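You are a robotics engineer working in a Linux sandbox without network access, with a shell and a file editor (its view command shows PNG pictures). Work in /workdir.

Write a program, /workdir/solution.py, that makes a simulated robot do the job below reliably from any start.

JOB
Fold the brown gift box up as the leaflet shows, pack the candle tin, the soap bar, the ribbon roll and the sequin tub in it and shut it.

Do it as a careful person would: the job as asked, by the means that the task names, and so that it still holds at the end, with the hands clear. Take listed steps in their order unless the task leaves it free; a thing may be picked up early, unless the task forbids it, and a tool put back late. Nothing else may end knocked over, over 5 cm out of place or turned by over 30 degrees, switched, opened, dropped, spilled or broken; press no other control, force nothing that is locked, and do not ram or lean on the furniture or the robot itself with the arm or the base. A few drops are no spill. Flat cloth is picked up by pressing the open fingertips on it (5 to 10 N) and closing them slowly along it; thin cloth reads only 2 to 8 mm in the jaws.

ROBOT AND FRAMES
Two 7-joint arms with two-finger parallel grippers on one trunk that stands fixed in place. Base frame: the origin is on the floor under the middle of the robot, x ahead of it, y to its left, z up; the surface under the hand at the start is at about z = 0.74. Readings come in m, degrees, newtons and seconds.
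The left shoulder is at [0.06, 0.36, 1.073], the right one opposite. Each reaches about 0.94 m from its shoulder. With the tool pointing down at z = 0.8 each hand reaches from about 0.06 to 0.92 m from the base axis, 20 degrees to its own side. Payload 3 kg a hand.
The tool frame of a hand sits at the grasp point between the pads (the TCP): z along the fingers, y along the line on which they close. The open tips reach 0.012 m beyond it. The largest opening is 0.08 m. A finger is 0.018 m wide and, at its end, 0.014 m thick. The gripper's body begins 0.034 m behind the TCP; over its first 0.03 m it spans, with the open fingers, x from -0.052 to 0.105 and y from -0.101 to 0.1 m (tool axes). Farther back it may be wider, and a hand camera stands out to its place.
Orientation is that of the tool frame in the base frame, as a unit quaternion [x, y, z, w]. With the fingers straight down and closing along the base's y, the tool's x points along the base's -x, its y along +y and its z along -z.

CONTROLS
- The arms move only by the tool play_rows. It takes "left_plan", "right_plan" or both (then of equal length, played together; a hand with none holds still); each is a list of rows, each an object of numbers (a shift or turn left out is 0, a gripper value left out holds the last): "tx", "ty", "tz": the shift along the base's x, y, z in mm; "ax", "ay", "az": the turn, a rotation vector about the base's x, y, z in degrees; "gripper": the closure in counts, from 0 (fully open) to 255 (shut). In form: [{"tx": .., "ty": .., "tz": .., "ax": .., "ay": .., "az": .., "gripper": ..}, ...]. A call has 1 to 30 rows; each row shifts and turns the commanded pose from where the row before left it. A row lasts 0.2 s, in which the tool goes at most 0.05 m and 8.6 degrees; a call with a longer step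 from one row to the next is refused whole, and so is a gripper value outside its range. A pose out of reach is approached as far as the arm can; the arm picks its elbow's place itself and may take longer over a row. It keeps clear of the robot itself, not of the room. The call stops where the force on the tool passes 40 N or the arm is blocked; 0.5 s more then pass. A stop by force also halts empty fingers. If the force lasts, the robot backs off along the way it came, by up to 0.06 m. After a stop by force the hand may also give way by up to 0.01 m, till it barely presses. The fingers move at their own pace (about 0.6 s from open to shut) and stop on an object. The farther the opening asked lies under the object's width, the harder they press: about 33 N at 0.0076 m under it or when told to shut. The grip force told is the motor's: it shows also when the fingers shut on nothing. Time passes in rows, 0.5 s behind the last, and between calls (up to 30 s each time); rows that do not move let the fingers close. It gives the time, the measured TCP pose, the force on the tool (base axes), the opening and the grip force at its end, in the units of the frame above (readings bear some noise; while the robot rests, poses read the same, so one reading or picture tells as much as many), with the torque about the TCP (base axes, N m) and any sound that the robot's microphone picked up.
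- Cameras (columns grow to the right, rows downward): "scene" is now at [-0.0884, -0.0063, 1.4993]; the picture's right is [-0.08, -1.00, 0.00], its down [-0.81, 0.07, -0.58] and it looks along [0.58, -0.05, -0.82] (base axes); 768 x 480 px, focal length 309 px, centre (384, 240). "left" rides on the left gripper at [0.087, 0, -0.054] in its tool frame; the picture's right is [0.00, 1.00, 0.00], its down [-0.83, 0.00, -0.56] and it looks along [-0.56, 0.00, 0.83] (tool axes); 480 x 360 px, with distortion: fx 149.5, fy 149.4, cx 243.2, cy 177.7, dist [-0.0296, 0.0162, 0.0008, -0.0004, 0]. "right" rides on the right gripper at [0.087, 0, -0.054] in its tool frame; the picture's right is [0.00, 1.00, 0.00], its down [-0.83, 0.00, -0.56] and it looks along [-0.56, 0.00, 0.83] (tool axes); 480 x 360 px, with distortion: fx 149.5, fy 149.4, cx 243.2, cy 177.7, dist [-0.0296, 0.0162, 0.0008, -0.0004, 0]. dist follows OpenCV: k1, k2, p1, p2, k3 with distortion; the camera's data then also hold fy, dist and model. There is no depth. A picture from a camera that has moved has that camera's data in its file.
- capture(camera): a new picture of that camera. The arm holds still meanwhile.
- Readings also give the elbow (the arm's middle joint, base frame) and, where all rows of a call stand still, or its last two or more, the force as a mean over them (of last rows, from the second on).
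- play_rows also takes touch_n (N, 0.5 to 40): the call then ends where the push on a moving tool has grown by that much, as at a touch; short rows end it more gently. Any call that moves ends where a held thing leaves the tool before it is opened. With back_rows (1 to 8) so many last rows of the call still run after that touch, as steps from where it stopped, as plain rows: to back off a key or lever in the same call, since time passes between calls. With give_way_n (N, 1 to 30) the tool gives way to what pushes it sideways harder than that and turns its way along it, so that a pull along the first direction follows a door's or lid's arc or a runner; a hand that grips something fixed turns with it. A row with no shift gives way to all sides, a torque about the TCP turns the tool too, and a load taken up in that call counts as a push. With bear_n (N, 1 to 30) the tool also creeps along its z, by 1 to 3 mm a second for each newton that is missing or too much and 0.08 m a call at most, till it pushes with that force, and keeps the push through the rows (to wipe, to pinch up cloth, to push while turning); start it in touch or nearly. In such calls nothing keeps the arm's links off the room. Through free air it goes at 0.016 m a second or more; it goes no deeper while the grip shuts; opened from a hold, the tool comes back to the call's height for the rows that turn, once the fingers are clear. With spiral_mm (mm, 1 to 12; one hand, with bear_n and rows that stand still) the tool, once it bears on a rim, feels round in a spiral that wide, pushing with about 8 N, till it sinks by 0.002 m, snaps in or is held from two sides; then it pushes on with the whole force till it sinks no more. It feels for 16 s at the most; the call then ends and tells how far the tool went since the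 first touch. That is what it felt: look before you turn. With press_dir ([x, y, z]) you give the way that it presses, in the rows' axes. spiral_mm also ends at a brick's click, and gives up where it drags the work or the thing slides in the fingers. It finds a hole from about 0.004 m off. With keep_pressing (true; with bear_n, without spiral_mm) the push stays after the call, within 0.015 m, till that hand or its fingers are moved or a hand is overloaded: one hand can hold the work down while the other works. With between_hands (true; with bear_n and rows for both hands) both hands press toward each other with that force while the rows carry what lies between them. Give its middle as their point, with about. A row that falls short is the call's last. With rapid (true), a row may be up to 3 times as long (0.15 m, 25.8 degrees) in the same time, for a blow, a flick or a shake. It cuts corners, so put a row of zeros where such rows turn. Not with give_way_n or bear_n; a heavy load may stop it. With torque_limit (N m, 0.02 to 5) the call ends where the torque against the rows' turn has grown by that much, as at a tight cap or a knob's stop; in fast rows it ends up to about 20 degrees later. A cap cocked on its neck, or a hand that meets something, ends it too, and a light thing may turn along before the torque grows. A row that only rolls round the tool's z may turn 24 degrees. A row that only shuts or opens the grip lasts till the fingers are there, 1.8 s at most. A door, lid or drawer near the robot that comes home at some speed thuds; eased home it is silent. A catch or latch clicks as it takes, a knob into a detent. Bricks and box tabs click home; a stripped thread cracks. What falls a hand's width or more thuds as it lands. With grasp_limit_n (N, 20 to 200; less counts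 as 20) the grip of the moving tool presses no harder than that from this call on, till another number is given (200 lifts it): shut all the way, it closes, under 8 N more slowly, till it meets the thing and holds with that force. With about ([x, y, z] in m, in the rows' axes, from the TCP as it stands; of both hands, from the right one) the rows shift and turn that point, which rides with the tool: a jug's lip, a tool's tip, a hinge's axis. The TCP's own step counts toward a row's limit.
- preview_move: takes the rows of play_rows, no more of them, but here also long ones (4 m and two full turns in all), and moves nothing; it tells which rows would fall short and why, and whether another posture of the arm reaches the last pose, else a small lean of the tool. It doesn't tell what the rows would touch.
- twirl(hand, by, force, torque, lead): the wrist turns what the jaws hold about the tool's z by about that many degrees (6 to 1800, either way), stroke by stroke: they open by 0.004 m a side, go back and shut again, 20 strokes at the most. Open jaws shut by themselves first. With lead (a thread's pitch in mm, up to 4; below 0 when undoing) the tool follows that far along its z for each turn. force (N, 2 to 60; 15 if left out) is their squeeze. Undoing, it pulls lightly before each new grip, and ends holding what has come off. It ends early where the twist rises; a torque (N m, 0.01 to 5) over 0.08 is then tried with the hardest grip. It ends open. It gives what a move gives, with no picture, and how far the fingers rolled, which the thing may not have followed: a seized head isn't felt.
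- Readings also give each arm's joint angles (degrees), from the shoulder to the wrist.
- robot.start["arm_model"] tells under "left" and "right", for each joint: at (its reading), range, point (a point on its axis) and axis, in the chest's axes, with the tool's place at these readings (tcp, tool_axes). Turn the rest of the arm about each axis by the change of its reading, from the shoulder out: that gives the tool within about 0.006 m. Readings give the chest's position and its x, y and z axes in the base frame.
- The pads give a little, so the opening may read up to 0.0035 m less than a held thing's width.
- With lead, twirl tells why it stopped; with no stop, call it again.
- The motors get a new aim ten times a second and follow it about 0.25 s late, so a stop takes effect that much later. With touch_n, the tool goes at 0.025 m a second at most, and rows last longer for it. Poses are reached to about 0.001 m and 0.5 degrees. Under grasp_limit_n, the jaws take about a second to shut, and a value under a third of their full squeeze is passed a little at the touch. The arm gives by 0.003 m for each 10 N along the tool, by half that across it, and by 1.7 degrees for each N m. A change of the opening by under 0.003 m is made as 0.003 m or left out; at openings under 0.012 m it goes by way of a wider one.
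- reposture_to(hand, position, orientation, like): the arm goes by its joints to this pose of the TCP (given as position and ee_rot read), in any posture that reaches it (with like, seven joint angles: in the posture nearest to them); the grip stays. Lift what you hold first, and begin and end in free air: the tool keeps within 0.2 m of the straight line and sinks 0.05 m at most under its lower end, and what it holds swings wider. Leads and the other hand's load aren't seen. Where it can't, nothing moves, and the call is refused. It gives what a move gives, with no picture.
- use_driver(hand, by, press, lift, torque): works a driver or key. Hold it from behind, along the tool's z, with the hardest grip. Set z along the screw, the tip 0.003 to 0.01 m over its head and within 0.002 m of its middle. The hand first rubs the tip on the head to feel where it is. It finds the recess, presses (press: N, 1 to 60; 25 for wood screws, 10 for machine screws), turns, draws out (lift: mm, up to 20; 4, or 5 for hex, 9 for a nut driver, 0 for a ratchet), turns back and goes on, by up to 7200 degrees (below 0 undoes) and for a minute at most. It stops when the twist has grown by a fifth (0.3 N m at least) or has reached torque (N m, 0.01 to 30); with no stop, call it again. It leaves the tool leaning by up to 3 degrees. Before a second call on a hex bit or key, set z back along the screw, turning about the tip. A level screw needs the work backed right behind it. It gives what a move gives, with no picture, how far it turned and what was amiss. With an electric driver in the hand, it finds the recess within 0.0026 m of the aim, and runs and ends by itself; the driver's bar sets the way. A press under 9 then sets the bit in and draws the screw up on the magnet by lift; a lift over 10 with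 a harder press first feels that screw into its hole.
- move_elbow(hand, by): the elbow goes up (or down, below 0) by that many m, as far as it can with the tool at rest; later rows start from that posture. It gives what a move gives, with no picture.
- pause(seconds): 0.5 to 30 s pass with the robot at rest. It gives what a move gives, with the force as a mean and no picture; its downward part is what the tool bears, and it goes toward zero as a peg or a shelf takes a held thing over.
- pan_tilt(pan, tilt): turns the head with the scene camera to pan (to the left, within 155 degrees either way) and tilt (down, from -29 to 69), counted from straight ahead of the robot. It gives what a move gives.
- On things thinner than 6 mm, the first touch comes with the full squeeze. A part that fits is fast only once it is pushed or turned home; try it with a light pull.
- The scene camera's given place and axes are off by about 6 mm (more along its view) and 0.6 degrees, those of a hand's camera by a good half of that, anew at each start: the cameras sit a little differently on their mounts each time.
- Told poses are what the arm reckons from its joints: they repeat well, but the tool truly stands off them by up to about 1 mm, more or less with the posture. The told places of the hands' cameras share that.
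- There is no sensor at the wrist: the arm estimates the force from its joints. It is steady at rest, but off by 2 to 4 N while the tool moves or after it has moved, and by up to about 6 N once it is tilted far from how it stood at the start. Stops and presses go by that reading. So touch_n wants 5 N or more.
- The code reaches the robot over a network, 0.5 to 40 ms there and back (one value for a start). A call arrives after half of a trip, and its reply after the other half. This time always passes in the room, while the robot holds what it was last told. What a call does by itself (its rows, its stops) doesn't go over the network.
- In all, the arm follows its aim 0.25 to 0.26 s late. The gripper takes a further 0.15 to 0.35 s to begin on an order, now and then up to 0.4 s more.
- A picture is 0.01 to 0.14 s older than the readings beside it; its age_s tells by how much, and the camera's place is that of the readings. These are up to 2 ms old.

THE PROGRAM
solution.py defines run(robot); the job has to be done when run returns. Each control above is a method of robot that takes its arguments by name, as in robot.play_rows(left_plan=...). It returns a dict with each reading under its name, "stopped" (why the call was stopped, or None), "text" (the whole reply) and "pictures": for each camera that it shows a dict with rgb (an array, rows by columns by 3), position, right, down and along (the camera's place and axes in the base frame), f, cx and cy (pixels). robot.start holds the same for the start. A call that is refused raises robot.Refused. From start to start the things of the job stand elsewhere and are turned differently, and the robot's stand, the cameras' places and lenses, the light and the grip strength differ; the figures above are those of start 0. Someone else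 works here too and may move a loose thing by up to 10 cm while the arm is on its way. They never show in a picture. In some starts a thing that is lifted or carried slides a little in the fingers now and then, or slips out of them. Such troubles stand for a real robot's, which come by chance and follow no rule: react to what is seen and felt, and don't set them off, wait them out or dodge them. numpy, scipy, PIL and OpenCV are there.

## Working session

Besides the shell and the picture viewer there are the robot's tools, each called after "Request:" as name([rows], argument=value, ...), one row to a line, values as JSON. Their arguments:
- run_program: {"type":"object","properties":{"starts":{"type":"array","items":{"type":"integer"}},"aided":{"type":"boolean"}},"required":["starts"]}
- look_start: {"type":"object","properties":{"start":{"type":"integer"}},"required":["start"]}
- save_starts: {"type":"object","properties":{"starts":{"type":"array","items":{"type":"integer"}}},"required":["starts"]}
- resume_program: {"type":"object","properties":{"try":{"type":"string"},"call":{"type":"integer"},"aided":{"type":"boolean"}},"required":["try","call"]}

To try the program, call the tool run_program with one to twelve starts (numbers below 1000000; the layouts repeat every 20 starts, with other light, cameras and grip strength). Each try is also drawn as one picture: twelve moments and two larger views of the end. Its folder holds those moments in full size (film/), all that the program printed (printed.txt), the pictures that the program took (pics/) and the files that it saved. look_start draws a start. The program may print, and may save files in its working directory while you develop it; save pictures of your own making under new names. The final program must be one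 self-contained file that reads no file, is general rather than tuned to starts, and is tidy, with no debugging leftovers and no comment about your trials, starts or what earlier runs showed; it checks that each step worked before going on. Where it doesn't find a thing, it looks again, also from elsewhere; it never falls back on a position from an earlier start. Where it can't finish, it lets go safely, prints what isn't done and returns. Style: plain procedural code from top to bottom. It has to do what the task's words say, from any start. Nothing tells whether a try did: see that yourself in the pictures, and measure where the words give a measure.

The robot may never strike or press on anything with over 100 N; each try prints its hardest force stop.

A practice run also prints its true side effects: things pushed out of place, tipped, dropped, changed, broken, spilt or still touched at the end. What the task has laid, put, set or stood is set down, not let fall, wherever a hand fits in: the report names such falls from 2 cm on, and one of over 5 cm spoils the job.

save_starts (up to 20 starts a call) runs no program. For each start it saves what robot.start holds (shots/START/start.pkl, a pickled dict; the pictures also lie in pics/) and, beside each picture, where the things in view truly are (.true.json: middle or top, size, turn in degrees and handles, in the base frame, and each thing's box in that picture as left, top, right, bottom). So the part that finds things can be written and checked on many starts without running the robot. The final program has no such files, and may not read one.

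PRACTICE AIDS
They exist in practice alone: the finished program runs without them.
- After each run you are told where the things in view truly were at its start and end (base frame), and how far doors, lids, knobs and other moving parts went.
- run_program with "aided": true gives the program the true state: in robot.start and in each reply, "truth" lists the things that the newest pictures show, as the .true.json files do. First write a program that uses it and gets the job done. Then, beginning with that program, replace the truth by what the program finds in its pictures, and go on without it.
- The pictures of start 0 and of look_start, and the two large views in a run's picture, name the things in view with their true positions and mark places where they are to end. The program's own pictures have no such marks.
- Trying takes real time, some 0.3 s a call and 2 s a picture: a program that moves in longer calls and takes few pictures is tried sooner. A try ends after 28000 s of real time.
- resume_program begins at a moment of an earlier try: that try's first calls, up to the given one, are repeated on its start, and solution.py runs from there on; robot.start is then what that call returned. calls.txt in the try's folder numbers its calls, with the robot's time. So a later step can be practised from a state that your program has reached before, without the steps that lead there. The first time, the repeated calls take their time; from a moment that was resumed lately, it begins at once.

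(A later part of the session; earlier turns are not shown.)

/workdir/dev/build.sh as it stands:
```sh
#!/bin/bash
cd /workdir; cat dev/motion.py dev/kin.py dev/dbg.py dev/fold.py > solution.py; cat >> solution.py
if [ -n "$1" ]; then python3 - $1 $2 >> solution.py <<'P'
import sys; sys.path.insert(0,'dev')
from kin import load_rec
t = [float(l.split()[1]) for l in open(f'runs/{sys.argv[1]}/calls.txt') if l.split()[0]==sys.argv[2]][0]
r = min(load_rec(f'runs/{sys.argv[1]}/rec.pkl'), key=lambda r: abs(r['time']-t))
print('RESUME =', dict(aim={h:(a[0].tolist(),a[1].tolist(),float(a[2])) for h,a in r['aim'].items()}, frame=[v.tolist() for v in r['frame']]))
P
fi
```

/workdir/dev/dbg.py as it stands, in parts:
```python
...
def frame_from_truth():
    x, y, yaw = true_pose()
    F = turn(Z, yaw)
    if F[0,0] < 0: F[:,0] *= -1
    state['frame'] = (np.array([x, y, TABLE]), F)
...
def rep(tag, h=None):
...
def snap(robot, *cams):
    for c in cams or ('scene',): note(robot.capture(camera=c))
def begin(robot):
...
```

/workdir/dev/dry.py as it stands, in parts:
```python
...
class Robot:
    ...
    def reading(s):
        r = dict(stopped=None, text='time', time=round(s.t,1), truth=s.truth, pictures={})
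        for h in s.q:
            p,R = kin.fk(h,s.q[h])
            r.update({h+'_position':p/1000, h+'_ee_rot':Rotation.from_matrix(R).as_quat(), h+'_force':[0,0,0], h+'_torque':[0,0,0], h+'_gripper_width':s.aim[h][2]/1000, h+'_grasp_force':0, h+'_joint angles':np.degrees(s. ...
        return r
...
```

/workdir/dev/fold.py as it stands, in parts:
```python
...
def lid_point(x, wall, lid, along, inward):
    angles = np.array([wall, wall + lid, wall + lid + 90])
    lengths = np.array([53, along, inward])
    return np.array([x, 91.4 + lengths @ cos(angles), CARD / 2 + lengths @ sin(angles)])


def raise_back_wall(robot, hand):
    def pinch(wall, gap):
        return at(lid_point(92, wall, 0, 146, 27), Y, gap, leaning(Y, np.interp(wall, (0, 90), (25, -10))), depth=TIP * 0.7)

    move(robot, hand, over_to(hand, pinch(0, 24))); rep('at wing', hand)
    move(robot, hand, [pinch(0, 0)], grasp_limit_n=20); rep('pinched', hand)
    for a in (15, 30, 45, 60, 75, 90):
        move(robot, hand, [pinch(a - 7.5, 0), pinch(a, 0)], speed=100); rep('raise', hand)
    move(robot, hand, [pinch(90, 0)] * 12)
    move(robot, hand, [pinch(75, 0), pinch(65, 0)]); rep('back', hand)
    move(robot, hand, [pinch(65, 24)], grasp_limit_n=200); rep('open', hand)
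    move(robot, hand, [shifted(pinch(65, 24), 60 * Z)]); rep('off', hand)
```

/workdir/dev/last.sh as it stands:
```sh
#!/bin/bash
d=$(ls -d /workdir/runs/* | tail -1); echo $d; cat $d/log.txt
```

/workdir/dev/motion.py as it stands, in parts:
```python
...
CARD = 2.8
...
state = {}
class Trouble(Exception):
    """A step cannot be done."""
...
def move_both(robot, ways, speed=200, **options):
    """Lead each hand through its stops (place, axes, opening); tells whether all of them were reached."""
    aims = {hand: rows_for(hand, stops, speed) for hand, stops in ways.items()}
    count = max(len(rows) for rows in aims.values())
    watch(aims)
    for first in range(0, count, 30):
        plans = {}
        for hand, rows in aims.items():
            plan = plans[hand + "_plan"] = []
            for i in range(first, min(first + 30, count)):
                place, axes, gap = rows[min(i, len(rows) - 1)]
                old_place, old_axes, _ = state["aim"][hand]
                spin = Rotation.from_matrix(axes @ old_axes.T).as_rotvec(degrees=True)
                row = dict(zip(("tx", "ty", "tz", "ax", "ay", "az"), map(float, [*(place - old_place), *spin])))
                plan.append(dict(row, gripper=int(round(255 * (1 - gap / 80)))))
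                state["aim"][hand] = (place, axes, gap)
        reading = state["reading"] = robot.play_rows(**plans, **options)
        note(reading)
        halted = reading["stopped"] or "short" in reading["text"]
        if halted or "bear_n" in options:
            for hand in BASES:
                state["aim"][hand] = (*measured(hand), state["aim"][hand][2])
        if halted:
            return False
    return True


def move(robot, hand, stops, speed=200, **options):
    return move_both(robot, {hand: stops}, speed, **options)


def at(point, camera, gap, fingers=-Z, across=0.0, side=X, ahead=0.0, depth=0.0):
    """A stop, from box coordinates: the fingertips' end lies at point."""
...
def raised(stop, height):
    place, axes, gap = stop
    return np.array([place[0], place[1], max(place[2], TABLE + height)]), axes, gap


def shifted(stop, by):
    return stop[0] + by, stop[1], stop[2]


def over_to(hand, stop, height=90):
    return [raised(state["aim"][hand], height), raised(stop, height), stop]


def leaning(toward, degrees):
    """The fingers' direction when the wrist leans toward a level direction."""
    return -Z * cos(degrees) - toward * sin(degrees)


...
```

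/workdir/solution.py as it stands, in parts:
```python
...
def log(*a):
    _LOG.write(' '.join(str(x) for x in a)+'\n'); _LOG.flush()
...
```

```bash
cd /workdir && cat /tmp/dry/log.txt | cut -c1-90; tail -1 solution.py | cut -c1-900
```

```text
hold t=317.0 r [ -2.8 -86.4  60.6] F[0. 0. 0.] w=70.0 Lbe=87 Ls=89 Lw=89 Rbe=91 Rs=89 Rw=8
at wing t=320.5 l [ 92.  291.9  31.7] F[0. 0. 0.] w=24.2 Lbe=87 Ls=89 Lw=89 Rbe=91 Rs=89 R
pinched t=321.2 l [ 92.  291.9  31.7] F[0. 0. 0.] w=0.0 Lbe=87 Ls=89 Lw=89 Rbe=91 Rs=89 Rw
raise t=322.5 l [ 92.  277.8  82.4] F[0. 0. 0.] w=0.0 Lbe=87 Ls=89 Lw=89 Rbe=91 Rs=89 Rw=8
raise t=323.8 l [ 92.  251.1 127.8] F[0. 0. 0.] w=0.0 Lbe=87 Ls=89 Lw=89 Rbe=91 Rs=89 Rw=8
raise t=325.1 l [ 92.  213.5 164.8] F[0. 0. 0.] w=0.0 Lbe=87 Ls=89 Lw=89 Rbe=91 Rs=89 Rw=8
raise t=326.4 l [ 92.  167.6 190.8] F[0. 0. 0.] w=0.0 Lbe=87 Ls=89 Lw=89 Rbe=91 Rs=89 Rw=8
raise t=327.7 l [ 92.  116.6 204.2] F[0. 0. 0.] w=0.0 Lbe=87 Ls=89 Lw=89 Rbe=91 Rs=89 Rw=8
raise t=329.0 l [ 92.   63.8 203.9] F[0. 0. 0.] w=0.0 Lbe=87 Ls=89 Lw=89 Rbe=91 Rs=89 Rw=8
back t=333.0 l [ 92.  151.  196.8] F[0. 0. 0.] w=0.0 Lbe=87 Ls=89 Lw=89 Rbe=91 Rs=89 Rw=89
open t=333.7 l [ 92.  151.  196.8] F[0. 0. 0.] w=24.2 Lbe=87 Ls=89 Lw=89 Rbe=91 Rs=89 Rw=8
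off t=334.6 l [ 92.  151.  256.8] F[0. 0. 0.] w=24.2 Lbe=87 Ls=89 Lw=89 Rbe=91 Rs=89 Rw=89
end t=334.6 Lbe=87 Ls=89 Lw=89 Rbe=91 Rs=89 Rw=89 flap=99 in=90 | box [-0.3  0.   2. ] -2 
RESUME = {'aim': {'left': ([581.0014274072093, 262.77204823293675, 827.7904698933961], [[-0.9993144290508801, 0.036612981394116194, -0.005491947209117429], [0.03702258622400158, 0.9882583668342424, -0.14823875502513634], [0.0, -0.14834045293024462, -0.9889363528682975]], 0.0), 'right': ([504.39549033498366, 64.6787785887048, 747.6096960541738], [[-0.9996938624282826, 0.02470839181891815, -0.0012949119448847632], [0.0247423002815459, 0.9983238167337591, -0.05231993424038612], [0.0, -0.052335956242943855, -0.9986295347545742]], 80.0)}, 'frame': [[503.4277593728298, -75.4130181858304, 740.0], [[0.9993144290508801, 0.03702258622400158, 0.0], [-0.03702258622400158, 0.9993144290508801, 0.0], [0.0, 0.0, 1.0]]]}
```

Request:
resume_program(try="031_start8", call=193, aided=true)

```text
start 8: the program ran to its end; ended at 338 s after 18 calls; force stops 0; side effects: fair box roll is still touched; picture: runs/032_start8/film.png
truly, at the start (base frame, m): brown gift box middle [0.542, -0.087, 0.741], turned -1.0 degrees; candle tin middle [0.615, -0.406, 0.753], turned -20.0 degrees; brown gift box inside top [0.542, -0.085, 0.743], turned -1.0 degrees; soap bar middle [0.544, -0.508, 0.752], turned -123.0 degrees; ribbon roll middle [0.587, 0.372, 0.75], turned 12.0 degrees; sequin tub middle [0.688, 0.34, 0.752], turned -95.0 degrees; brown gift box lid flap middle [0.548, 0.253, 0.741], turned to 0.0 degrees (shut 90.0, open 0.0); brown gift box lid middle [0.546, 0.144, 0.741], turned to 0.0 degrees (shut 90.0, open 0.0); brown gift box inner wall middle [0.54, -0.264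, 0.741], turned to -0.0 degrees (shut 90.0, open 0.0); brown gift box left lid wing middle [0.433, 0.15, 0.741], turned to 0.0 degrees (shut 90.0, open 0.0); brown gift box wall top middle [0.54, -0.235, 0.741], turned to -0.0 degrees (shut 90.0, open 0.0); brown gift box front wall middle [0.541, -0.205, 0.741], turned to -0.0 degrees (shut 90.0, open 0.0); brown gift box right lid wing middle [0.659, 0.146, 0.741], turned to 0.0 degrees (shut 90.0, open 0.0); brown gift box back wall middle [0.544, 0.031, 0.741], turned to -0.0 degrees (shut 90.0, open 0.0); brown gift box left front ear middle [0.418, -0.202, 0.741], turned to -0.0 degrees (shut 90.0, open 0.0); brown gift box right front ear middle [0.664, -0.206, 0.741], turned to -0.0 degrees (shut 90.0, open 0.0)
truly, at the end (base frame, m): brown gift box middle [0.502, -0.077, 0.742], turned -3.0 degrees; candle tin middle [0.615, -0.406, 0.753], turned -20.0 degrees; brown gift box inside top [0.502, -0.075, 0.743], turned -3.0 degrees; soap bar middle [0.544, -0.508, 0.752], turned -123.0 degrees; ribbon roll middle [0.587, 0.372, 0.75], turned 12.0 degrees; sequin tub middle [0.688, 0.34, 0.752], turned -95.0 degrees; brown gift box wall top middle [0.497, -0.165, 0.795], turned to 89.6 degrees (shut 90.0, open 0.0); brown gift box inner wall middle [0.497, -0.161, 0.768], turned to 89.6 degrees (shut 90.0, open 0.0); brown gift box front wall middle [0.497, -0.168, 0.768], turned to 89.5 degrees (shut 90.0, open 0.0); brown gift box right side middle [0.598, -0.081, 0.768], turned to 89.2 degrees (shut 90.0, open 0.0); brown gift box left side middle [0.405, -0.072, 0.768], turned to 89.2 degrees (shut 90.0, open 0.0); brown gift box right lid wing middle [0.605, 0.128, 0.825], turned to 88.6 degrees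 (shut 90.0, open 0.0); brown gift box right back ear middle [0.574, 0.008, 0.768], turned to 90.8 degrees (shut 90.0, open 0.0); brown gift box left back ear middle [0.439, 0.016, 0.768], turned to 87.1 degrees (shut 90.0, open 0.0); brown gift box back wall middle [0.508, 0.039, 0.754], turned to 27.7 degrees (shut 90.0, open 0.0); brown gift box lid flap middle [0.516, 0.21, 0.864], turned to 79.9 degrees (shut 90.0, open 0.0)
truly, parts that move: brown gift box lid flap turns from 90 (shut) to 0 (open) degrees: 0 at the start, 0 to 172 on the way, 79.9 at the end; brown gift box lid turns from 90 (shut) to 0 (open) degrees: 0 at the start, -3.4 to 10.2 on the way, -1.3 at the end; brown gift box inner wall turns from 90 (shut) to 0 (open) degrees: -0 at the start, -0 to 89.7 on the way, 89.6 at the end; brown gift box left lid wing turns from 90 (shut) to 0 (open) degrees: 0 at the start, 0 to 88.9 on the way, 88.9 at the end; brown gift box wall top turns from 90 (shut) to 0 (open) degrees: -0 at the start, -0 to 89.6 on the way, 89.6 at the end; brown gift box front wall turns from 90 (shut) to 0 (open) degrees: -0 at the start, -0 to 89.5 on the way, 89.5 at the end; brown gift box right lid wing turns from 90 (shut) to 0 (open) degrees: 0 at the start, 0 to 89.5 on the way, 88.6 at the end; brown gift box back wall turns from 90 (shut) to 0 (open) degrees: -0 at the start, -0.1 to 84.6 on the way, 27.7 at the end
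```

```bash
cd /workdir && dev/last.sh | sed -e 's/ fw=90//; s/ in=90//; s/ top=90//; s/ [LR]s=89//g; s/ [LR]fe=[0-9]*//g'
```

```text
/workdir/runs/032_start8
hold t=317.1 r [  0.7 -85.6  68.7] F[ 2.2 -1.6 20.9] w=69.8 Lbe=87 Lw=89 Rbe=91 Rw=89 flap=99 | box [-1.3 -0.   2. ] -2 0
at wing t=320.7 l [ 92.8 292.9  30.3] F[-1.3  0.3  1.2] w=24.0 Lbe=87 Lw=89 Rbe=91 Rw=89 flap=94 | box [-1.3 -0.   2. ] -2 0
pinched t=322.4 l [ 92.9 292.5  30.8] F[-4.5 -1.4  0.7] w=2.9 Lbe=87 Lw=89 Rbe=91 Rw=89 flap=94 | box [-0.3  0.   2. ] -3 0
raise t=324.3 l [ 93.3 279.9  80.9] F[-1.6  4.3 -1.7] w=2.9 Lbe=87 Lw=89 Rbe=91 Rw=90 bw=8 flap=92 lid=4 | box [-0.3  0.   5. ] -3 2
raise t=325.6 l [ 93.7 253.2 126.7] F[-0.9  5.6 -0.3] w=2.9 Lbe=87 Lw=89 Rbe=91 Rw=89 bw=18 flap=84 lid=10 | box [-0.3  0.   5. ] -3 2
raise t=326.9 l [ 93.8 217.1 163.5] F[-0.9  4.7 -0.4] w=2.9 Lbe=87 Lw=89 Rbe=91 Rw=89 bw=40 flap=80 lid=2 | box [-0.2 -1.   3. ] -3 1
raise t=328.3 l [ 93.5 170.5 190. ] F[-1.4  6.3  0.7] w=2.6 Lbe=87 Lw=89 Rbe=91 Rw=89 bw=58 flap=78 | box [-0.2 -1.   2. ] -3 0
raise t=329.6 l [ 93.5 119.2 205. ] F[-0.5  5.3  2.9] w=2.9 Lbe=88 Lw=89 Rbe=91 Rw=89 bw=73 flap=76 lid=-3 | box [-0.2 -1.   1. ] -3 0
raise t=330.9 l [ 93.6  64.9 206.2] F[0.3 3.4 5.9] w=2.9 Lbe=89 Lw=89 Rbe=91 Rw=89 bw=85 flap=76 | box [-0.2 -1.   1. ] -3 0
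back t=335.8 l [ 93.5 151.7 196.2] F[-2.   0.8 -0.6] w=2.6 Lbe=87 Lw=89 Rbe=91 Rw=89 bw=55 flap=80 lid=6 | box [-0.2 -1.   2. ] -3 0
open t=336.9 l [ 94.2 151.7 196.6] F[-1.2  1.4  0.6] w=24.6 Lbe=87 Lw=89 Rbe=91 Rw=89 bw=28 flap=80 | box [-0.2 -1.   2. ] -3 0
off t=337.8 l [ 93.5 152.3 256.5] F[ 0.   2.  -1.8] w=24.6 Lbe=87 Lw=89 Rbe=91 Rw=89 bw=28 flap=80 | box [-0.2 -1.   2. ] -3 0
end t=337.8 Lbe=87 Rbe=91 Rw=89 bw=28 flap=80 | box [-0.2 -1.   2. ] -3 0
```

```bash
cd /workdir && python3 - <<'E'
s=open('/workdir/dev/fold.py').read()
s=s[:s.index('def raise_back_wall')]+'''def raise_back_wall(robot, hand):
    def pinch(wall, gap):
        return at(lid_point(92, wall, 0, 120, 22), Y, gap, leaning(Y, 22 - wall))

    move(robot, hand, over_to(hand, pinch(0, 24))); rep('at wing', hand)
    move(robot, hand, [pinch(0, 0)], grasp_limit_n=20); rep('pinched', hand)
    move(robot, hand, [pinch(a, 0) for a in range(5, 56, 5)] + [pinch(55, 0)] * 10, speed=100); rep('raise', hand)
    move(robot, hand, [pinch(a, 0) for a in (45, 35, 25)]); rep('back', hand)
    move(robot, hand, [pinch(25, 24)], grasp_limit_n=200); rep('open', hand)
    move(robot, hand, [shifted(pinch(25, 24), 70 * Z)]); rep('off', hand)


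def shut_lid(robot, hand, helper):
    def push(wall):
        return at(lid_point(0, wall, 0, 174, -CARD / 2) - np.interp(wall, (10, 90), (15, 24)) * Z, Y, 50, ahead=-9)

    def lay(lid, wall=90):
        return at(lid_point(0, wall, lid, 150, -CARD / 2), Y, 50, ahead=-9)

    move(robot, hand, over_to(hand, shifted(push(8), 10 * state['frame'][1] @ Y), 160)); rep('behind', hand)
    for a in (30, 50, 70, 90):
        move(robot, hand, [push(a - 14), push(a - 7), push(a)], speed=100); rep('push', hand)
    for a in (10, 20, 30):
        move(robot, hand, [lay(a - 5), lay(a)], speed=100); rep('lay', hand)
    move(robot, helper, [raised(state['aim'][helper], 85), at((0, -190, 80), -Y, 0, leaning(-Y, 30))]); rep('helper off', hand)
    snap(robot, helper, 'scene')
    for a in (35, 40, 45, 50, 60, 70, 74, 78, 82, 86, 90, 92):
        move(robot, hand, [lay(a)], speed=40); rep(f'lay {a}', hand)
        if a == 70: snap(robot, helper, hand, 'scene')
    move(robot, hand, [lay(92)] * 20); rep('dwell', hand)
    for a in (88, 85, 80, 70, 50):
        move(robot, hand, [lay(a)], speed=40); rep(f'up {a}', hand)
'''
open('/workdir/dev/fold.py','w').write(s)
E
n=$(grep " 317.1 " runs/032_start8/calls.txt | tail -1 | cut -d' ' -f1); echo $n; cat > /tmp/r3.py <<'E'

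def run(robot):
    begin(robot); snap(robot, 'scene'); frame_from_truth()
    A, B = 'left', 'right'
    raise_back_wall(robot, A)
    shut_lid(robot, A, B)
    snap(robot, 'left', 'right', 'scene'); rep('end')
E
dev/build.sh 032_start8 $n < /tmp/r3.py; python3 dev/dry.py 032_start8:$n | grep -v edge
```

```text
196
== start 032_start8:196
helper off  CLR 40 8.19 8.0
```

Request:
resume_program(try="032_start8", call=196, aided=true)

```text
start 8: the program ran to its end; ended at 368 s after 42 calls; force stops 0; side effects: none; picture: runs/033_start8/film.png
truly, at the start (base frame, m): brown gift box middle [0.542, -0.087, 0.741], turned -1.0 degrees; candle tin middle [0.615, -0.406, 0.753], turned -20.0 degrees; brown gift box inside top [0.542, -0.085, 0.743], turned -1.0 degrees; soap bar middle [0.544, -0.508, 0.752], turned -123.0 degrees; ribbon roll middle [0.587, 0.372, 0.75], turned 12.0 degrees; sequin tub middle [0.688, 0.34, 0.752], turned -95.0 degrees; brown gift box lid flap middle [0.548, 0.253, 0.741], turned to 0.0 degrees (shut 90.0, open 0.0); brown gift box lid middle [0.546, 0.144, 0.741], turned to 0.0 degrees (shut 90.0, open 0.0); brown gift box inner wall middle [0.54, -0.264, 0.741], turned to -0.0 degrees (shut 90.0, open 0.0); brown gift box left lid wing middle [0.433, 0.15, 0.741], turned to 0.0 degrees (shut 90.0, open 0.0); brown gift box wall top middle [0.54, -0.235, 0.741], turned to -0.0 degrees (shut 90.0, open 0.0); brown gift box front wall middle [0.541, -0.205, 0.741], turned to -0.0 degrees (shut 90.0, open 0.0); brown gift box right lid wing middle [0.659, 0.146, 0.741], turned to 0.0 degrees (shut 90.0, open 0.0); brown gift box back wall middle [0.544, 0.031, 0.741], turned to -0.0 degrees (shut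 90.0, open 0.0); brown gift box left front ear middle [0.418, -0.202, 0.741], turned to -0.0 degrees (shut 90.0, open 0.0); brown gift box right front ear middle [0.664, -0.206, 0.741], turned to -0.0 degrees (shut 90.0, open 0.0)
truly, at the end (base frame, m): brown gift box middle [0.5, -0.076, 0.741], turned -3.0 degrees; candle tin middle [0.615, -0.406, 0.753], turned -20.0 degrees; brown gift box inside top [0.5, -0.075, 0.743], turned -3.0 degrees; soap bar middle [0.544, -0.508, 0.752], turned -123.0 degrees; ribbon roll middle [0.587, 0.372, 0.75], turned 12.0 degrees; sequin tub middle [0.688, 0.34, 0.752], turned -95.0 degrees; brown gift box wall top middle [0.496, -0.165, 0.795], turned to 89.6 degrees (shut 90.0, open 0.0); brown gift box front wall middle [0.496, -0.168, 0.768], turned to 89.5 degrees (shut 90.0, open 0.0); brown gift box inner wall middle [0.496, -0.161, 0.768], turned to 89.6 degrees (shut 90.0, open 0.0); brown gift box right side middle [0.597, -0.081, 0.768], turned to 89.2 degrees (shut 90.0, open 0.0); brown gift box left side middle [0.404, -0.072, 0.768], turned to 89.2 degrees (shut 90.0, open 0.0); brown gift box right back ear middle [0.572, 0.008, 0.768], turned to 90.8 degrees (shut 90.0, open 0.0); brown gift box left back ear middle [0.437, 0.016, 0.768], turned to 87.0 degrees (shut 90.0, open 0.0); brown gift box back wall middle [0.506, 0.042, 0.746], turned to 9.4 degrees (shut 90.0, open 0.0); brown gift box lid middle [0.511, 0.154, 0.76], turned to -3.0 degrees (shut 90.0, open 0.0); brown gift box right lid wing middle [0.603, 0.15, 0.781], turned to 89.0 degrees (shut 90.0, open 0.0)
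truly, parts that move: brown gift box lid flap turns from 90 (shut) to 0 (open) degrees: 0 at the start, 0 to 99 on the way, 99 at the end; brown gift box lid turns from 90 (shut) to 0 (open) degrees: 0 at the start, -3.1 to 10.5 on the way, -3 at the end; brown gift box inner wall turns from 90 (shut) to 0 (open) degrees: -0 at the start, -0 to 89.7 on the way, 89.6 at the end; brown gift box left lid wing turns from 90 (shut) to 0 (open) degrees: 0 at the start, 0 to 88.9 on the way, 88.9 at the end; brown gift box wall top turns from 90 (shut) to 0 (open) degrees: -0 at the start, -0 to 89.6 on the way, 89.6 at the end; brown gift box front wall turns from 90 (shut) to 0 (open) degrees: -0 at the start, -0 to 89.5 on the way, 89.5 at the end; brown gift box right lid wing turns from 90 (shut) to 0 (open) degrees: 0 at the start, 0 to 89.6 on the way, 89 at the end; brown gift box back wall turns from 90 (shut) to 0 (open) degrees: -0 at the start, -0.1 to 46.1 on the way, 9.4 at the end
```

```bash
cd /workdir && dev/last.sh | sed -e 's/ fw=90//; s/ in=90//; s/ top=90//; s/ [LR]s=89//g; s/ [LR]fe=[0-9]*//g'
```

```text
/workdir/runs/033_start8
at wing t=320.7 l [ 92.9 268.6  33.4] F[-1.1  0.6  1.1] w=24.0 Lw=89 Rbe=91 Rw=89 flap=99 | box [0. 0. 2.] -2 0
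pinched t=323.1 l [ 92.8 268.3  33.9] F[-2.3 -1.   0.4] w=2.9 Lw=89 Rbe=91 Rw=90 flap=99 | box [0. 0. 2.] -2 0
raise t=327.9 l [ 93.2 166.4 164.8] F[-0.9  4.9 -1.3] w=2.9 Lw=89 Rbe=91 Rw=89 bw=46 flap=99 lid=10 | box [0. 0. 3.] -3 1
back t=329.6 l [ 92.4 237.2 106.1] F[-1.7 -0.7  0.9] w=2.9 Lw=89 Rbe=91 Rw=90 bw=22 flap=99 lid=4 | box [0. 0. 1.] -3 0
open t=330.8 l [ 92.8 238.1 105.7] F[-2.5  0.5  0.9] w=24.0 Lbe=87 Rbe=91 Rw=89 bw=12 flap=99 lid=-2 | box [0. 0. 1.] -3 0
off t=331.7 l [ 92.9 238.6 175.6] F[ 1.6  1.6 -0.3] w=24.0 Lbe=87 Rbe=91 Rw=89 bw=12 flap=99 lid=-2 | box [0. 0. 1.] -3 0
behind t=334.2 l [  0.2 335.1  27.7] F[-1.3  2.   0.5] w=49.9 Lbe=87 Lw=89 Rbe=91 Rw=89 flap=99 lid=-3 | box [0. 0. 1.] -3 0
push t=335.9 l [  0.7 297.7 107.3] F[-0.7  1.4 -1. ] w=49.9 Lbe=87 Lw=89 Rbe=91 Rw=89 flap=99 lid=-3 | box [0. 0. 1.] -2 0
push t=337.6 l [  1.2 247.3 166.8] F[-1.5  2.3 -1.3] w=49.9 Lbe=87 Lw=89 Rbe=91 Rw=89 flap=99 lid=-3 | box [0. 0. 1.] -2 0
push t=339.4 l [  0.3 179.3 203.8] F[-1.4  1.8 -1.6] w=49.9 Lbe=87 Lw=89 Rbe=91 Rw=89 flap=99 lid=-3 | box [0. 0. 1.] -2 0
push t=341.1 l [  0.4 101.5 215.8] F[-2.7  1.7 -1.4] w=49.9 Lbe=87 Lw=89 Rbe=91 Rw=89 bw=9 lid=-3 | box [0. 0. 1.] -2 0
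lay t=342.0 l [  1.1  75.5 213.6] F[0.3 2.  1.1] w=49.9 Lbe=87 Lw=89 Rbe=91 Rw=89 bw=9 lid=-3 | box [0. 0. 2.] -2 0
lay t=343.0 l [  0.8  50.9 206.8] F[-2.   1.  -1.6] w=49.9 Lbe=87 Lw=89 Rbe=91 Rw=89 bw=9 lid=-3 | box [0. 0. 2.] -2 0
lay t=343.9 l [  0.3  26.1 196.2] F[-1.   1.8 -1. ] w=49.9 Lbe=87 Lw=89 Rbe=91 Rw=89 bw=9 lid=-3 | box [0. 0. 2.] -2 0
helper off t=345.8 l [  1.   26.1 196. ] F[-1.2  1.9  0.2] w=49.9 Lbe=87 Lw=89 Rbe=91 Rw=89 bw=9 lid=-3 | box [-1. -0.  1.] -3 0 CLR 39 8.19 8.0
lay 35 t=346.7 l [  0.9  16.  188.5] F[-1.2  2.5 -0.1] w=49.9 Lbe=87 Lw=89 Rbe=91 Rw=89 bw=9 lid=-3 | box [-1. -0.  1.] -3 0
lay 40 t=347.7 l [  0.5   4.8 180.8] F[-1.3  0.5  0.3] w=49.9 Lbe=87 Lw=89 Rbe=91 Rw=89 bw=9 lid=-3 | box [-1. -0.  1.] -3 0
lay 45 t=348.6 l [  1.2  -4.8 172.6] F[-1.5  0.7 -0.1] w=49.9 Lbe=87 Lw=89 Rbe=91 Rw=89 bw=9 lid=-3 | box [-1. -0.  1.] -3 0
lay 50 t=349.5 l [  1.  -13.7 162.9] F[-2.   2.  -0.2] w=49.9 Lbe=87 Lw=89 Rbe=91 Rw=89 bw=9 lid=-3 | box [-1. -0.  1.] -3 0
lay 60 t=350.9 l [  0.9 -29.3 141.9] F[-1.1  1.5  1. ] w=49.9 Lbe=87 Lw=89 Rbe=91 Rw=89 bw=9 lid=-3 | box [-1. -0.  1.] -3 0
lay 70 t=352.2 l [  1.1 -40.  118. ] F[-2.1  1.  -0.3] w=49.9 Lbe=87 Lw=89 Rbe=91 Rw=89 bw=9 lid=-3 | box [-1. -0.  1.] -3 0
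lay 74 t=353.2 l [  0.7 -43.5 108.5] F[-0.4  1.4 -0.4] w=49.9 Lbe=87 Rbe=91 Rw=89 bw=9 lid=-3 | box [-1. -0.  1.] -3 0
lay 78 t=354.1 l [  0.5 -46.7  97.7] F[-1.9  0.2 -0.7] w=49.9 Lbe=87 Rbe=91 Rw=89 bw=9 lid=-3 | box [-1. -0.  1.] -3 0
lay 82 t=355.0 l [  0.6 -48.2  88.5] F[-2.2  1.4  0.1] w=49.9 Lbe=87 Rbe=91 Rw=89 bw=9 lid=-3 | box [-1. -0.  1.] -3 0
lay 86 t=355.9 l [  0.8 -49.2  77.4] F[-0.8  0.7  0.8] w=49.9 Lbe=87 Rbe=91 Rw=89 bw=9 lid=-3 | box [-1. -0.  1.] -3 0
lay 90 t=356.9 l [  0.8 -49.9  67. ] F[-0.8  0.8  0.6] w=49.9 Lbe=87 Rbe=91 Rw=89 bw=9 lid=-3 | box [-1. -0.  1.] -3 0
lay 92 t=357.6 l [  1.6 -49.6  62. ] F[0.2 1.9 0.9] w=49.9 Lbe=87 Rbe=91 Rw=89 bw=9 lid=-3 | box [-1. -0.  1.] -3 0
dwell t=362.1 l [  1.4 -49.8  62.1] F[-0.6  2.8  1.2] w=49.9 Lbe=87 Rbe=91 Rw=89 bw=9 lid=-3 | box [-1. -0.  1.] -3 0
up 88 t=363.1 l [  1.3 -49.7  72.2] F[-2.  -0.8 -2.2] w=49.9 Lbe=87 Rbe=91 Rw=89 bw=9 lid=-3 | box [-1. -0.  1.] -3 0
up 85 t=363.8 l [  1.1 -49.5  79.5] F[-1.3  1.2 -1.1] w=49.9 Lbe=87 Rbe=91 Rw=89 bw=9 lid=-3 | box [-1. -0.  1.] -3 0
up 80 t=364.7 l [  0.7 -47.6  92.7] F[-1.6  2.1 -1.8] w=49.9 Lbe=87 Rbe=91 Rw=89 bw=9 lid=-3 | box [-1. -0.  1.] -3 0
up 70 t=366.1 l [  0.8 -40.5 118.4] F[-2.5 -0.6 -0.7] w=49.9 Lbe=87 Rbe=91 Rw=89 bw=9 lid=-3 | box [-1. -0.  1.] -3 0
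up 50 t=368.0 l [  1.6 -13.8 163.1] F[-0.8  0.2 -0.3] w=49.9 Lbe=87 Rbe=91 Rw=89 bw=9 lid=-3 | box [-1. -0.  1.] -3 0
end t=368.0 Lbe=87 Rbe=91 Rw=89 bw=9 lid=-3 | box [-1. -0.  1.] -3 0
```

```bash
cd /workdir && python3 - <<'E'
s=open('/workdir/dev/fold.py').read()
s=s.replace("lid_point(0, wall, 0, 174, -CARD / 2)","lid_point(0, wall, 0, 168, -CARD / 2)").replace("shifted(push(8), 10 *","shifted(push(6), 15 *").replace("    for a in (30, 50, 70, 90):","    for a in (20, 40, 55, 70, 90):")
open('/workdir/dev/fold.py','w').write(s)
E
n=$(grep " 331.7 " runs/033_start8/calls.txt | tail -1 | cut -d' ' -f1); echo $n; cat > /tmp/r3.py <<'E'

def run(robot):
    begin(robot); snap(robot, 'scene'); frame_from_truth()
    A, B = 'left', 'right'
    shut_lid(robot, A, B)
    snap(robot, 'left', 'right', 'scene'); rep('end')
E
dev/build.sh 033_start8 $n < /tmp/r3.py; python3 dev/dry.py 033_start8:$n | grep -v edge
```

```text
203
== start 033_start8:203
helper off  CLR 40 8.19 8.0
```

Request:
resume_program(try="033_start8", call=203, aided=true)

```text
start 8: the program ran to its end; ended at 369 s after 37 calls; force stops 12, the hardest at 56 N; side effects: fair box flap is still touched; picture: runs/034_start8/film.png
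truly, at the start (base frame, m): brown gift box middle [0.542, -0.087, 0.741], turned -1.0 degrees; candle tin middle [0.615, -0.406, 0.753], turned -20.0 degrees; brown gift box inside top [0.542, -0.085, 0.743], turned -1.0 degrees; soap bar middle [0.544, -0.508, 0.752], turned -123.0 degrees; ribbon roll middle [0.587, 0.372, 0.75], turned 12.0 degrees; sequin tub middle [0.688, 0.34, 0.752], turned -95.0 degrees; brown gift box lid flap middle [0.548, 0.253, 0.741], turned to 0.0 degrees (shut 90.0, open 0.0); brown gift box lid middle [0.546, 0.144, 0.741], turned to 0.0 degrees (shut 90.0, open 0.0); brown gift box inner wall middle [0.54, -0.264, 0.741], turned to -0.0 degrees (shut 90.0, open 0.0); brown gift box left lid wing middle [0.433, 0.15, 0.741], turned to 0.0 degrees (shut 90.0, open 0.0); brown gift box wall top middle [0.54, -0.235, 0.741], turned to -0.0 degrees (shut 90.0, open 0.0); brown gift box front wall middle [0.541, -0.205, 0.741], turned to -0.0 degrees (shut 90.0, open 0.0); brown gift box right lid wing middle [0.659, 0.146, 0.741], turned to 0.0 degrees (shut 90.0, open 0.0); brown gift box back wall middle [0.544, 0.031, 0.741], turned to -0.0 degrees (shut 90.0, open 0.0); brown gift box left front ear middle [0.418, -0.202, 0.741], turned to -0.0 degrees (shut 90.0, open 0.0); brown gift box right front ear middle [0.664, -0.206, 0.741], turned to -0.0 degrees (shut 90.0, open 0.0)
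truly, at the end (base frame, m): brown gift box middle [0.492, -0.256, 0.748], turned -2.0 degrees; brown gift box inside top [0.492, -0.255, 0.75], turned -2.0 degrees; soap bar middle [0.544, -0.508, 0.752], turned -123.0 degrees; ribbon roll middle [0.587, 0.372, 0.75], turned 12.0 degrees; sequin tub middle [0.688, 0.34, 0.752], turned -95.0 degrees; brown gift box lid middle [0.498, -0.115, 0.869], turned to 55.0 degrees (shut 90.0, open 0.0); brown gift box lid flap middle [0.498, -0.115, 0.977], turned to 17.2 degrees (shut 90.0, open 0.0); brown gift box wall top middle [0.488, -0.348, 0.795], turned to 89.6 degrees (shut 90.0, open 0.0); brown gift box inner wall middle [0.488, -0.342, 0.769], turned to 89.6 degrees (shut 90.0, open 0.0); brown gift box front wall middle [0.488, -0.35, 0.768], turned to 89.5 degrees (shut 90.0, open 0.0); brown gift box right lid wing middle [0.589, -0.139, 0.874], turned to 88.9 degrees (shut 90.0, open 0.0); brown gift box right side middle [0.589, -0.262, 0.775], turned to 89.2 degrees (shut 90.0, open 0.0); brown gift box left lid wing middle [0.405, -0.131, 0.874], turned to 88.7 degrees (shut 90.0, open 0.0); brown gift box left side middle [0.395, -0.254, 0.775], turned to 89.4 degrees (shut 90.0, open 0.0); brown gift box right back ear middle [0.563, -0.173, 0.781], turned to 90.7 degrees (shut 90.0, open 0.0); brown gift box left back ear middle [0.428, -0.166, 0.781], turned to 87.0 degrees (shut 90.0, open 0.0)
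truly, parts that move: brown gift box lid flap turns from 90 (shut) to 0 (open) degrees: 0 at the start, -21.6 to 99 on the way, 17.2 at the end; brown gift box lid turns from 90 (shut) to 0 (open) degrees: 0 at the start, -3.4 to 96.4 on the way, 55 at the end; brown gift box inner wall turns from 90 (shut) to 0 (open) degrees: -0 at the start, -0 to 89.7 on the way, 89.6 at the end; brown gift box left lid wing turns from 90 (shut) to 0 (open) degrees: 0 at the start, 0 to 88.9 on the way, 88.7 at the end; brown gift box wall top turns from 90 (shut) to 0 (open) degrees: -0 at the start, -0 to 89.6 on the way, 89.6 at the end; brown gift box front wall turns from 90 (shut) to 0 (open) degrees: -0 at the start, -0 to 89.5 on the way, 89.5 at the end; brown gift box right lid wing turns from 90 (shut) to 0 (open) degrees: 0 at the start, 0 to 89.6 on the way, 88.9 at the end; brown gift box back wall turns from 90 (shut) to 0 (open) degrees: -0 at the start, -0.1 to 90.5 on the way, 4.2 at the end
```

```bash
cd /workdir && dev/last.sh | sed -e 's/ fw=90//; s/ in=90//; s/ top=90//; s/ [LR]s=89//g; s/ [LR]fe=[0-9]*//g'
```

```text
/workdir/runs/034_start8
behind t=334.1 l [  1.1 335.4  19.4] F[-1.1  2.   1.5] w=49.9 Lbe=87 Lw=89 Rbe=91 Rw=89 flap=99 lid=-3 | box [-0.3  0.1  1. ] -3 0
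push t=335.6 l [  1.1 311.5  71. ] F[1.2 9.7 1.3] w=49.9 Lbe=87 Lw=89 Rbe=91 Rw=89 flap=94 | box [-0.2 -1.9  1. ] -2 0
push t=337.3 l [  1.2 272.8 136.6] F[-3.3  8.6  5.9] w=49.9 Lbe=87 Lw=89 Rbe=91 Rw=89 flap=72 lid=11 | box [-0.2 -1.9  1. ] -2 0
push t=338.9 l [  1.5 228.8 174. ] F[-1.6  4.9  4. ] w=49.9 Lbe=87 Lw=89 Rbe=91 Rw=89 flap=55 lid=14 | box [-0.2 -1.9  1. ] -2 0
push t=340.4 l [  0.9 177.8 198.6] F[0.9 2.1 1.2] w=49.9 Lw=89 Rbe=91 Rw=89 bw=59 flap=40 lid=15 | box [-0.2 -1.9  1. ] -2 0
push t=342.1 l [  0.3 102.5 209.3] F[-0.7  2.8  0.4] w=49.9 Lw=89 Rbe=91 Rw=89 bw=82 flap=20 lid=10 | box [-0.2 -1.9  1. ] -2 0
lay t=343.1 l [  1.   76.5 213.2] F[-1.   2.9 -1. ] w=49.9 Lw=89 Rbe=91 Rw=89 bw=90 flap=9 lid=9 | box [-0.2 -1.9  2. ] -2 0
lay t=344.0 l [  0.7  50.4 207.1] F[-1.1  3.5 -0.7] w=49.9 Lw=89 Rbe=91 Rw=89 bw=90 flap=-6 lid=19 | box [-0.2 -1.9  1. ] -2 0
lay t=344.9 l [  0.5  27.2 196. ] F[-2.1  2.1  0.8] w=49.9 Lw=89 Rbe=91 Rw=89 bw=90 flap=-22 lid=29 | box [-0.2 -1.9  1. ] -2 0
helper off t=346.8 l [  1.4  26.6 196.1] F[-0.3  1.9  0.8] w=49.9 Lbe=90 Lw=89 Rbe=90 Rw=89 bw=89 flap=-9 lid=19 | box [ -0.8 -36.    2. ] -2 0
lay 35 t=347.7 l [  1.2  16.1 188.6] F[-1.   1.6  0.5] w=49.9 Lbe=89 Lw=89 Rbe=90 Rw=89 bw=85 flap=-4 lid=18 | box [ -0.8 -62.    1. ] -2 0
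lay 40 t=348.7 l [  0.8   4.8 180.7] F[-1.7  1.5  0.7] w=49.9 Lw=89 Rbe=90 Rw=89 bw=82 flap=3 lid=18 | box [ -1.8 -86.1   1. ] -2 0
lay 45 t=349.6 l [  1.2  -5.2 175.2] F[-2.8  2.2  4.9] w=49.9 Lw=89 Rbe=90 Rw=89 bw=81 flap=-8 lid=22 | box [ -1.6 -89.1   1. ] -2 0
lay 50 t=350.5 l [  1.6 -14.3 171.2] F[-3.6  3.5 19. ] w=49.9 Lw=89 Rbe=90 Rw=89 bw=80 flap=-18 lid=29 | box [ -0.6 -89.    1. ] -2 0
  !! ['stopped in row 4 (left hand): the force on the tool passed its limit at 45 N (the readings are from after the stop); the commanded pose is now the measured one']
lay 60 t=351.7 l [  2.7 -24.6 172.2] F[-1.6  1.5  6.6] w=49.9 Lw=89 Rbe=90 Rw=89 bw=82 flap=-17 lid=28 | box [ -0.4 -96.    1. ] -2 0
  !! ['stopped in row 4 (left hand): the force on the tool passed its limit at 44 N (the readings are from after the stop); the commanded pose is now the measured one']
lay 70 t=353.1 l [  4.2 -31.4 170.2] F[-1.4  2.7  7.6] w=49.9 Lw=89 Rbe=90 Rw=89 bw=76 flap=-19 lid=36 | box [  -0.1 -102.     1. ] -2 0
  !! ['stopped in row 6 (left hand): the force on the tool passed its limit at 53 N (the readings are from after the stop); the commanded pose is now the measured one']
lay 74 t=354.7 l [  5.6 -34.5 154.9] F[-0.7  4.2  6.7] w=49.9 Lw=89 Rbe=91 Rw=89 bw=44 flap=-19 lid=70 | box [   2.  -128.9    2. ] -2 0
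  !! ['stopped in row 5 (left hand): the force on the tool passed its limit at 49 N (the readings are from after the stop); the commanded pose is now the measured one']
lay 78 t=356.1 l [  6.5 -39.7 145.2] F[-1.1  1.4  4.1] w=49.9 Lw=89 Rbe=93 Rw=89 bw=29 flap=-17 lid=81 | box [   1.8 -149.     2. ] -2 0
  !! ['stopped in row 4 (left hand): the force on the tool passed its limit at 47 N (the readings are from after the stop); the commanded pose is now the measured one']
lay 82 t=357.5 l [  8.8 -41.9 142. ] F[-0.2  3.2  3.1] w=49.9 Lw=89 Rbe=92 Rw=89 bw=24 flap=-17 lid=85 | box [   4.1 -155.9    2. ] -2 0
  !! ['stopped in row 4 (left hand): the force on the tool passed its limit at 51 N (the readings are from after the stop); the commanded pose is now the measured one']
lay 86 t=358.8 l [  9.9 -43.6 140.6] F[-1.1  1.2  5. ] w=49.9 Lw=89 Rbe=92 Rw=89 bw=22 flap=-17 lid=86 | box [   4.3 -159.9    2. ] -2 0
  !! ['stopped in row 4 (left hand): the force on the tool passed its limit at 48 N (the readings are from after the stop); the commanded pose is now the measured one']
lay 90 t=360.0 l [ 11.7 -44.8 139.7] F[-0.4  1.2  3.5] w=49.9 Lw=89 Rbe=91 Rw=89 bw=20 flap=-17 lid=87 | box [   5.4 -162.8    2. ] -2 0
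  !! ['stopped in row 4 (left hand): the force on the tool passed its limit at 56 N (the readings are from after the stop); the commanded pose is now the measured one']
lay 92 t=361.2 l [ 13.3 -46.3 138.6] F[-1.6  3.2  4.6] w=49.9 Lw=89 Rbe=91 Rw=89 bw=18 flap=-18 lid=88 | box [   5.6 -166.8    1. ] -3 0
  !! ['stopped in row 2 (left hand): the force on the tool passed its limit at 56 N (the readings are from after the stop); the commanded pose is now the measured one']
dwell t=362.1 l [ 14.6 -48.4 137.1] F[-2.5  2.8  5.9] w=49.9 Lw=89 Rbe=92 Rw=89 bw=17 flap=-17 lid=89 | box [   6.7 -169.8    1. ] -2 0
  !! ['stopped in row 4 (left hand): the force on the tool passed its limit at 53 N (the readings are from after the stop); the commanded pose is now the measured one']
up 88 t=363.4 l [ 16.1 -49.1 136. ] F[-0.6  0.2  3.2] w=49.9 Lw=89 Rbe=91 Rw=89 bw=15 flap=-17 lid=90 | box [   7.8 -173.7    2. ] -2 0
  !! ['stopped in row 5 (left hand): the force on the tool passed its limit at 51 N (the readings are from after the stop); the commanded pose is now the measured one']
up 85 t=364.8 l [ 16.2 -50.1 134. ] F[-0.9  1.7  1.6] w=49.9 Lw=89 Rbe=91 Rw=89 bw=12 flap=-17 lid=92 | box [   8.  -176.7    2. ] -2 0
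  !! ['stopped in row 5 (left hand): the force on the tool passed its limit at 49 N (the readings are from after the stop); the commanded pose is now the measured one']
up 80 t=366.2 l [ 14.2 -49.9 129.8] F[-0.6  1.3  0.9] w=49.9 Lw=89 Rbe=91 Rw=89 bw=7 flap=-9 lid=95 | box [   9.3 -183.7    3. ] -2 1
up 70 t=367.3 l [  0.7 -39.4 123.5] F[ 1.5 -0.4  6.2] w=49.9 Lw=89 Rbe=91 Rw=89 bw=4 flap=8 lid=96 | box [  -1.7 -185.1    8. ] -2 4
up 50 t=369.2 l [  0.8 -12.  164.5] F[-1.   0.8 -1.7] w=49.9 Lbe=87 Lw=89 Rbe=91 Rw=89 flap=17 lid=55 | box [  -1.9 -180.2    8. ] -2 4
end t=369.2 Lbe=87 Lw=89 Rbe=91 Rw=89 flap=17 lid=55 | box [  -1.9 -180.2    8. ] -2 4
```

```bash
cd /workdir && python3 - <<'E'
s=open('/workdir/dev/fold.py').read()
s=s.replace("""at(lid_point(0, wall, 0, 168, -CARD / 2) - np.interp(wall, (10, 90), (15, 24)) * Z, Y, 50, ahead=-9)""","""at(lid_point(0, wall, 0, 172, -CARD / 2), Y, 50, leaning(Y, 25), ahead=-9, depth=np.interp(wall, (10, 60), (10, 22)))""")
s=s.replace("""at(lid_point(0, wall, lid, 150, -CARD / 2), Y, 50, ahead=-9)""","""at(lid_point(0, wall, lid, 150, -CARD / 2), Y, 50, leaning(Y, np.interp(lid, (30, 80), (25, 0))), ahead=-9)""")
s=s.replace("""    for a in (20, 40, 55, 70, 90):
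        move(robot, hand, [push(a - 14), push(a - 7), push(a)], speed=100); rep('push', hand)
""","""    for a in (20, 40, 60):
        move(robot, hand, [push(a - 14), push(a - 7), push(a)], speed=100); rep('push', hand)
    move(robot, hand, [lay(0, a) for a in (70, 80, 90)], speed=100); rep('upright', hand)
""")
open('/workdir/dev/fold.py','w').write(s)
s=open('/workdir/dev/motion.py').read()
s=s.replace("""        if halted:
            return False""","""        if "passed its limit" in reading["text"]:
            raise Trouble("a hand met something")
        if halted:
            return False""")
open('/workdir/dev/motion.py','w').write(s)
s=open('/workdir/dev/build.sh').read()
s=s.replace("cat >> solution.py\n","""sed 's/^def run(/def main(/' >> solution.py
cat >> solution.py <<'R'

def run(robot):
    try: main(robot)
    except Trouble as e:
        log('TROUBLE', e); snap(robot, 'left', 'right', 'scene'); rep('trouble', 'left'); rep('trouble', 'right')
R
""",1)
open('/workdir/dev/build.sh','w').write(s)
E
dev/build.sh 033_start8 203 < /tmp/r3.py; python3 dev/dry.py 033_start8:203 | grep -v edge
```

```text
== start 033_start8:203
```

Request:
resume_program(try="033_start8", call=203, aided=true)

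```text
start 8: the program ran to its end; ended at 368 s after 36 calls; force stops 0; side effects: fair box flap is still touched; picture: runs/035_start8/film.png
truly, at the start (base frame, m): brown gift box middle [0.542, -0.087, 0.741], turned -1.0 degrees; candle tin middle [0.615, -0.406, 0.753], turned -20.0 degrees; brown gift box inside top [0.542, -0.085, 0.743], turned -1.0 degrees; soap bar middle [0.544, -0.508, 0.752], turned -123.0 degrees; ribbon roll middle [0.587, 0.372, 0.75], turned 12.0 degrees; sequin tub middle [0.688, 0.34, 0.752], turned -95.0 degrees; brown gift box lid flap middle [0.548, 0.253, 0.741], turned to 0.0 degrees (shut 90.0, open 0.0); brown gift box lid middle [0.546, 0.144, 0.741], turned to 0.0 degrees (shut 90.0, open 0.0); brown gift box inner wall middle [0.54, -0.264, 0.741], turned to -0.0 degrees (shut 90.0, open 0.0); brown gift box left lid wing middle [0.433, 0.15, 0.741], turned to 0.0 degrees (shut 90.0, open 0.0); brown gift box wall top middle [0.54, -0.235, 0.741], turned to -0.0 degrees (shut 90.0, open 0.0); brown gift box front wall middle [0.541, -0.205, 0.741], turned to -0.0 degrees (shut 90.0, open 0.0); brown gift box right lid wing middle [0.659, 0.146, 0.741], turned to 0.0 degrees (shut 90.0, open 0.0); brown gift box back wall middle [0.544, 0.031, 0.741], turned to -0.0 degrees (shut 90.0, open 0.0); brown gift box left front ear middle [0.418, -0.202, 0.741], turned to -0.0 degrees (shut 90.0, open 0.0); brown gift box right front ear middle [0.664, -0.206, 0.741], turned to -0.0 degrees (shut 90.0, open 0.0)
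truly, at the end (base frame, m): brown gift box middle [0.489, -0.292, 0.741], turned -2.0 degrees; brown gift box inside top [0.489, -0.29, 0.743], turned -2.0 degrees; soap bar middle [0.544, -0.508, 0.752], turned -123.0 degrees; ribbon roll middle [0.587, 0.372, 0.75], turned 12.0 degrees; sequin tub middle [0.688, 0.34, 0.752], turned -95.0 degrees; brown gift box lid flap middle [0.495, -0.114, 0.944], turned to 99.5 degrees (shut 90.0, open 0.0); brown gift box lid middle [0.495, -0.129, 0.86], turned to 17.8 degrees (shut 90.0, open 0.0); brown gift box right lid wing middle [0.586, -0.15, 0.871], turned to 89.0 degrees (shut 90.0, open 0.0); brown gift box right back ear middle [0.559, -0.206, 0.768], turned to 90.0 degrees (shut 90.0, open 0.0); brown gift box right side middle [0.585, -0.295, 0.768], turned to 89.2 degrees (shut 90.0, open 0.0); brown gift box back wall middle [0.493, -0.182, 0.761], turned to 47.7 degrees (shut 90.0, open 0.0); brown gift box wall top middle [0.485, -0.38, 0.795], turned to 89.6 degrees (shut 90.0, open 0.0); brown gift box left back ear middle [0.424, -0.2, 0.768], turned to 87.1 degrees (shut 90.0, open 0.0); brown gift box left lid wing middle [0.402, -0.143, 0.871], turned to 88.8 degrees (shut 90.0, open 0.0); brown gift box left side middle [0.392, -0.288, 0.768], turned to 89.2 degrees (shut 90.0, open 0.0); brown gift box inner wall middle [0.485, -0.376, 0.768], turned to 89.6 degrees (shut 90.0, open 0.0)
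truly, parts that move: brown gift box lid flap turns from 90 (shut) to 0 (open) degrees: 0 at the start, 0 to 111 on the way, 99.5 at the end; brown gift box lid turns from 90 (shut) to 0 (open) degrees: 0 at the start, -1.7 to 35.8 on the way, 17.8 at the end; brown gift box inner wall turns from 90 (shut) to 0 (open) degrees: -0 at the start, -0 to 89.6 on the way, 89.6 at the end; brown gift box left lid wing turns from 90 (shut) to 0 (open) degrees: 0 at the start, 0 to 88.9 on the way, 88.8 at the end; brown gift box wall top turns from 90 (shut) to 0 (open) degrees: -0 at the start, -0 to 89.6 on the way, 89.6 at the end; brown gift box front wall turns from 90 (shut) to 0 (open) degrees: -0 at the start, -0 to 89.5 on the way, 89.5 at the end; brown gift box right lid wing turns from 90 (shut) to 0 (open) degrees: 0 at the start, 0 to 89 on the way, 89 at the end; brown gift box back wall turns from 90 (shut) to 0 (open) degrees: -0 at the start, -0 to 90.5 on the way, 47.7 at the end
```

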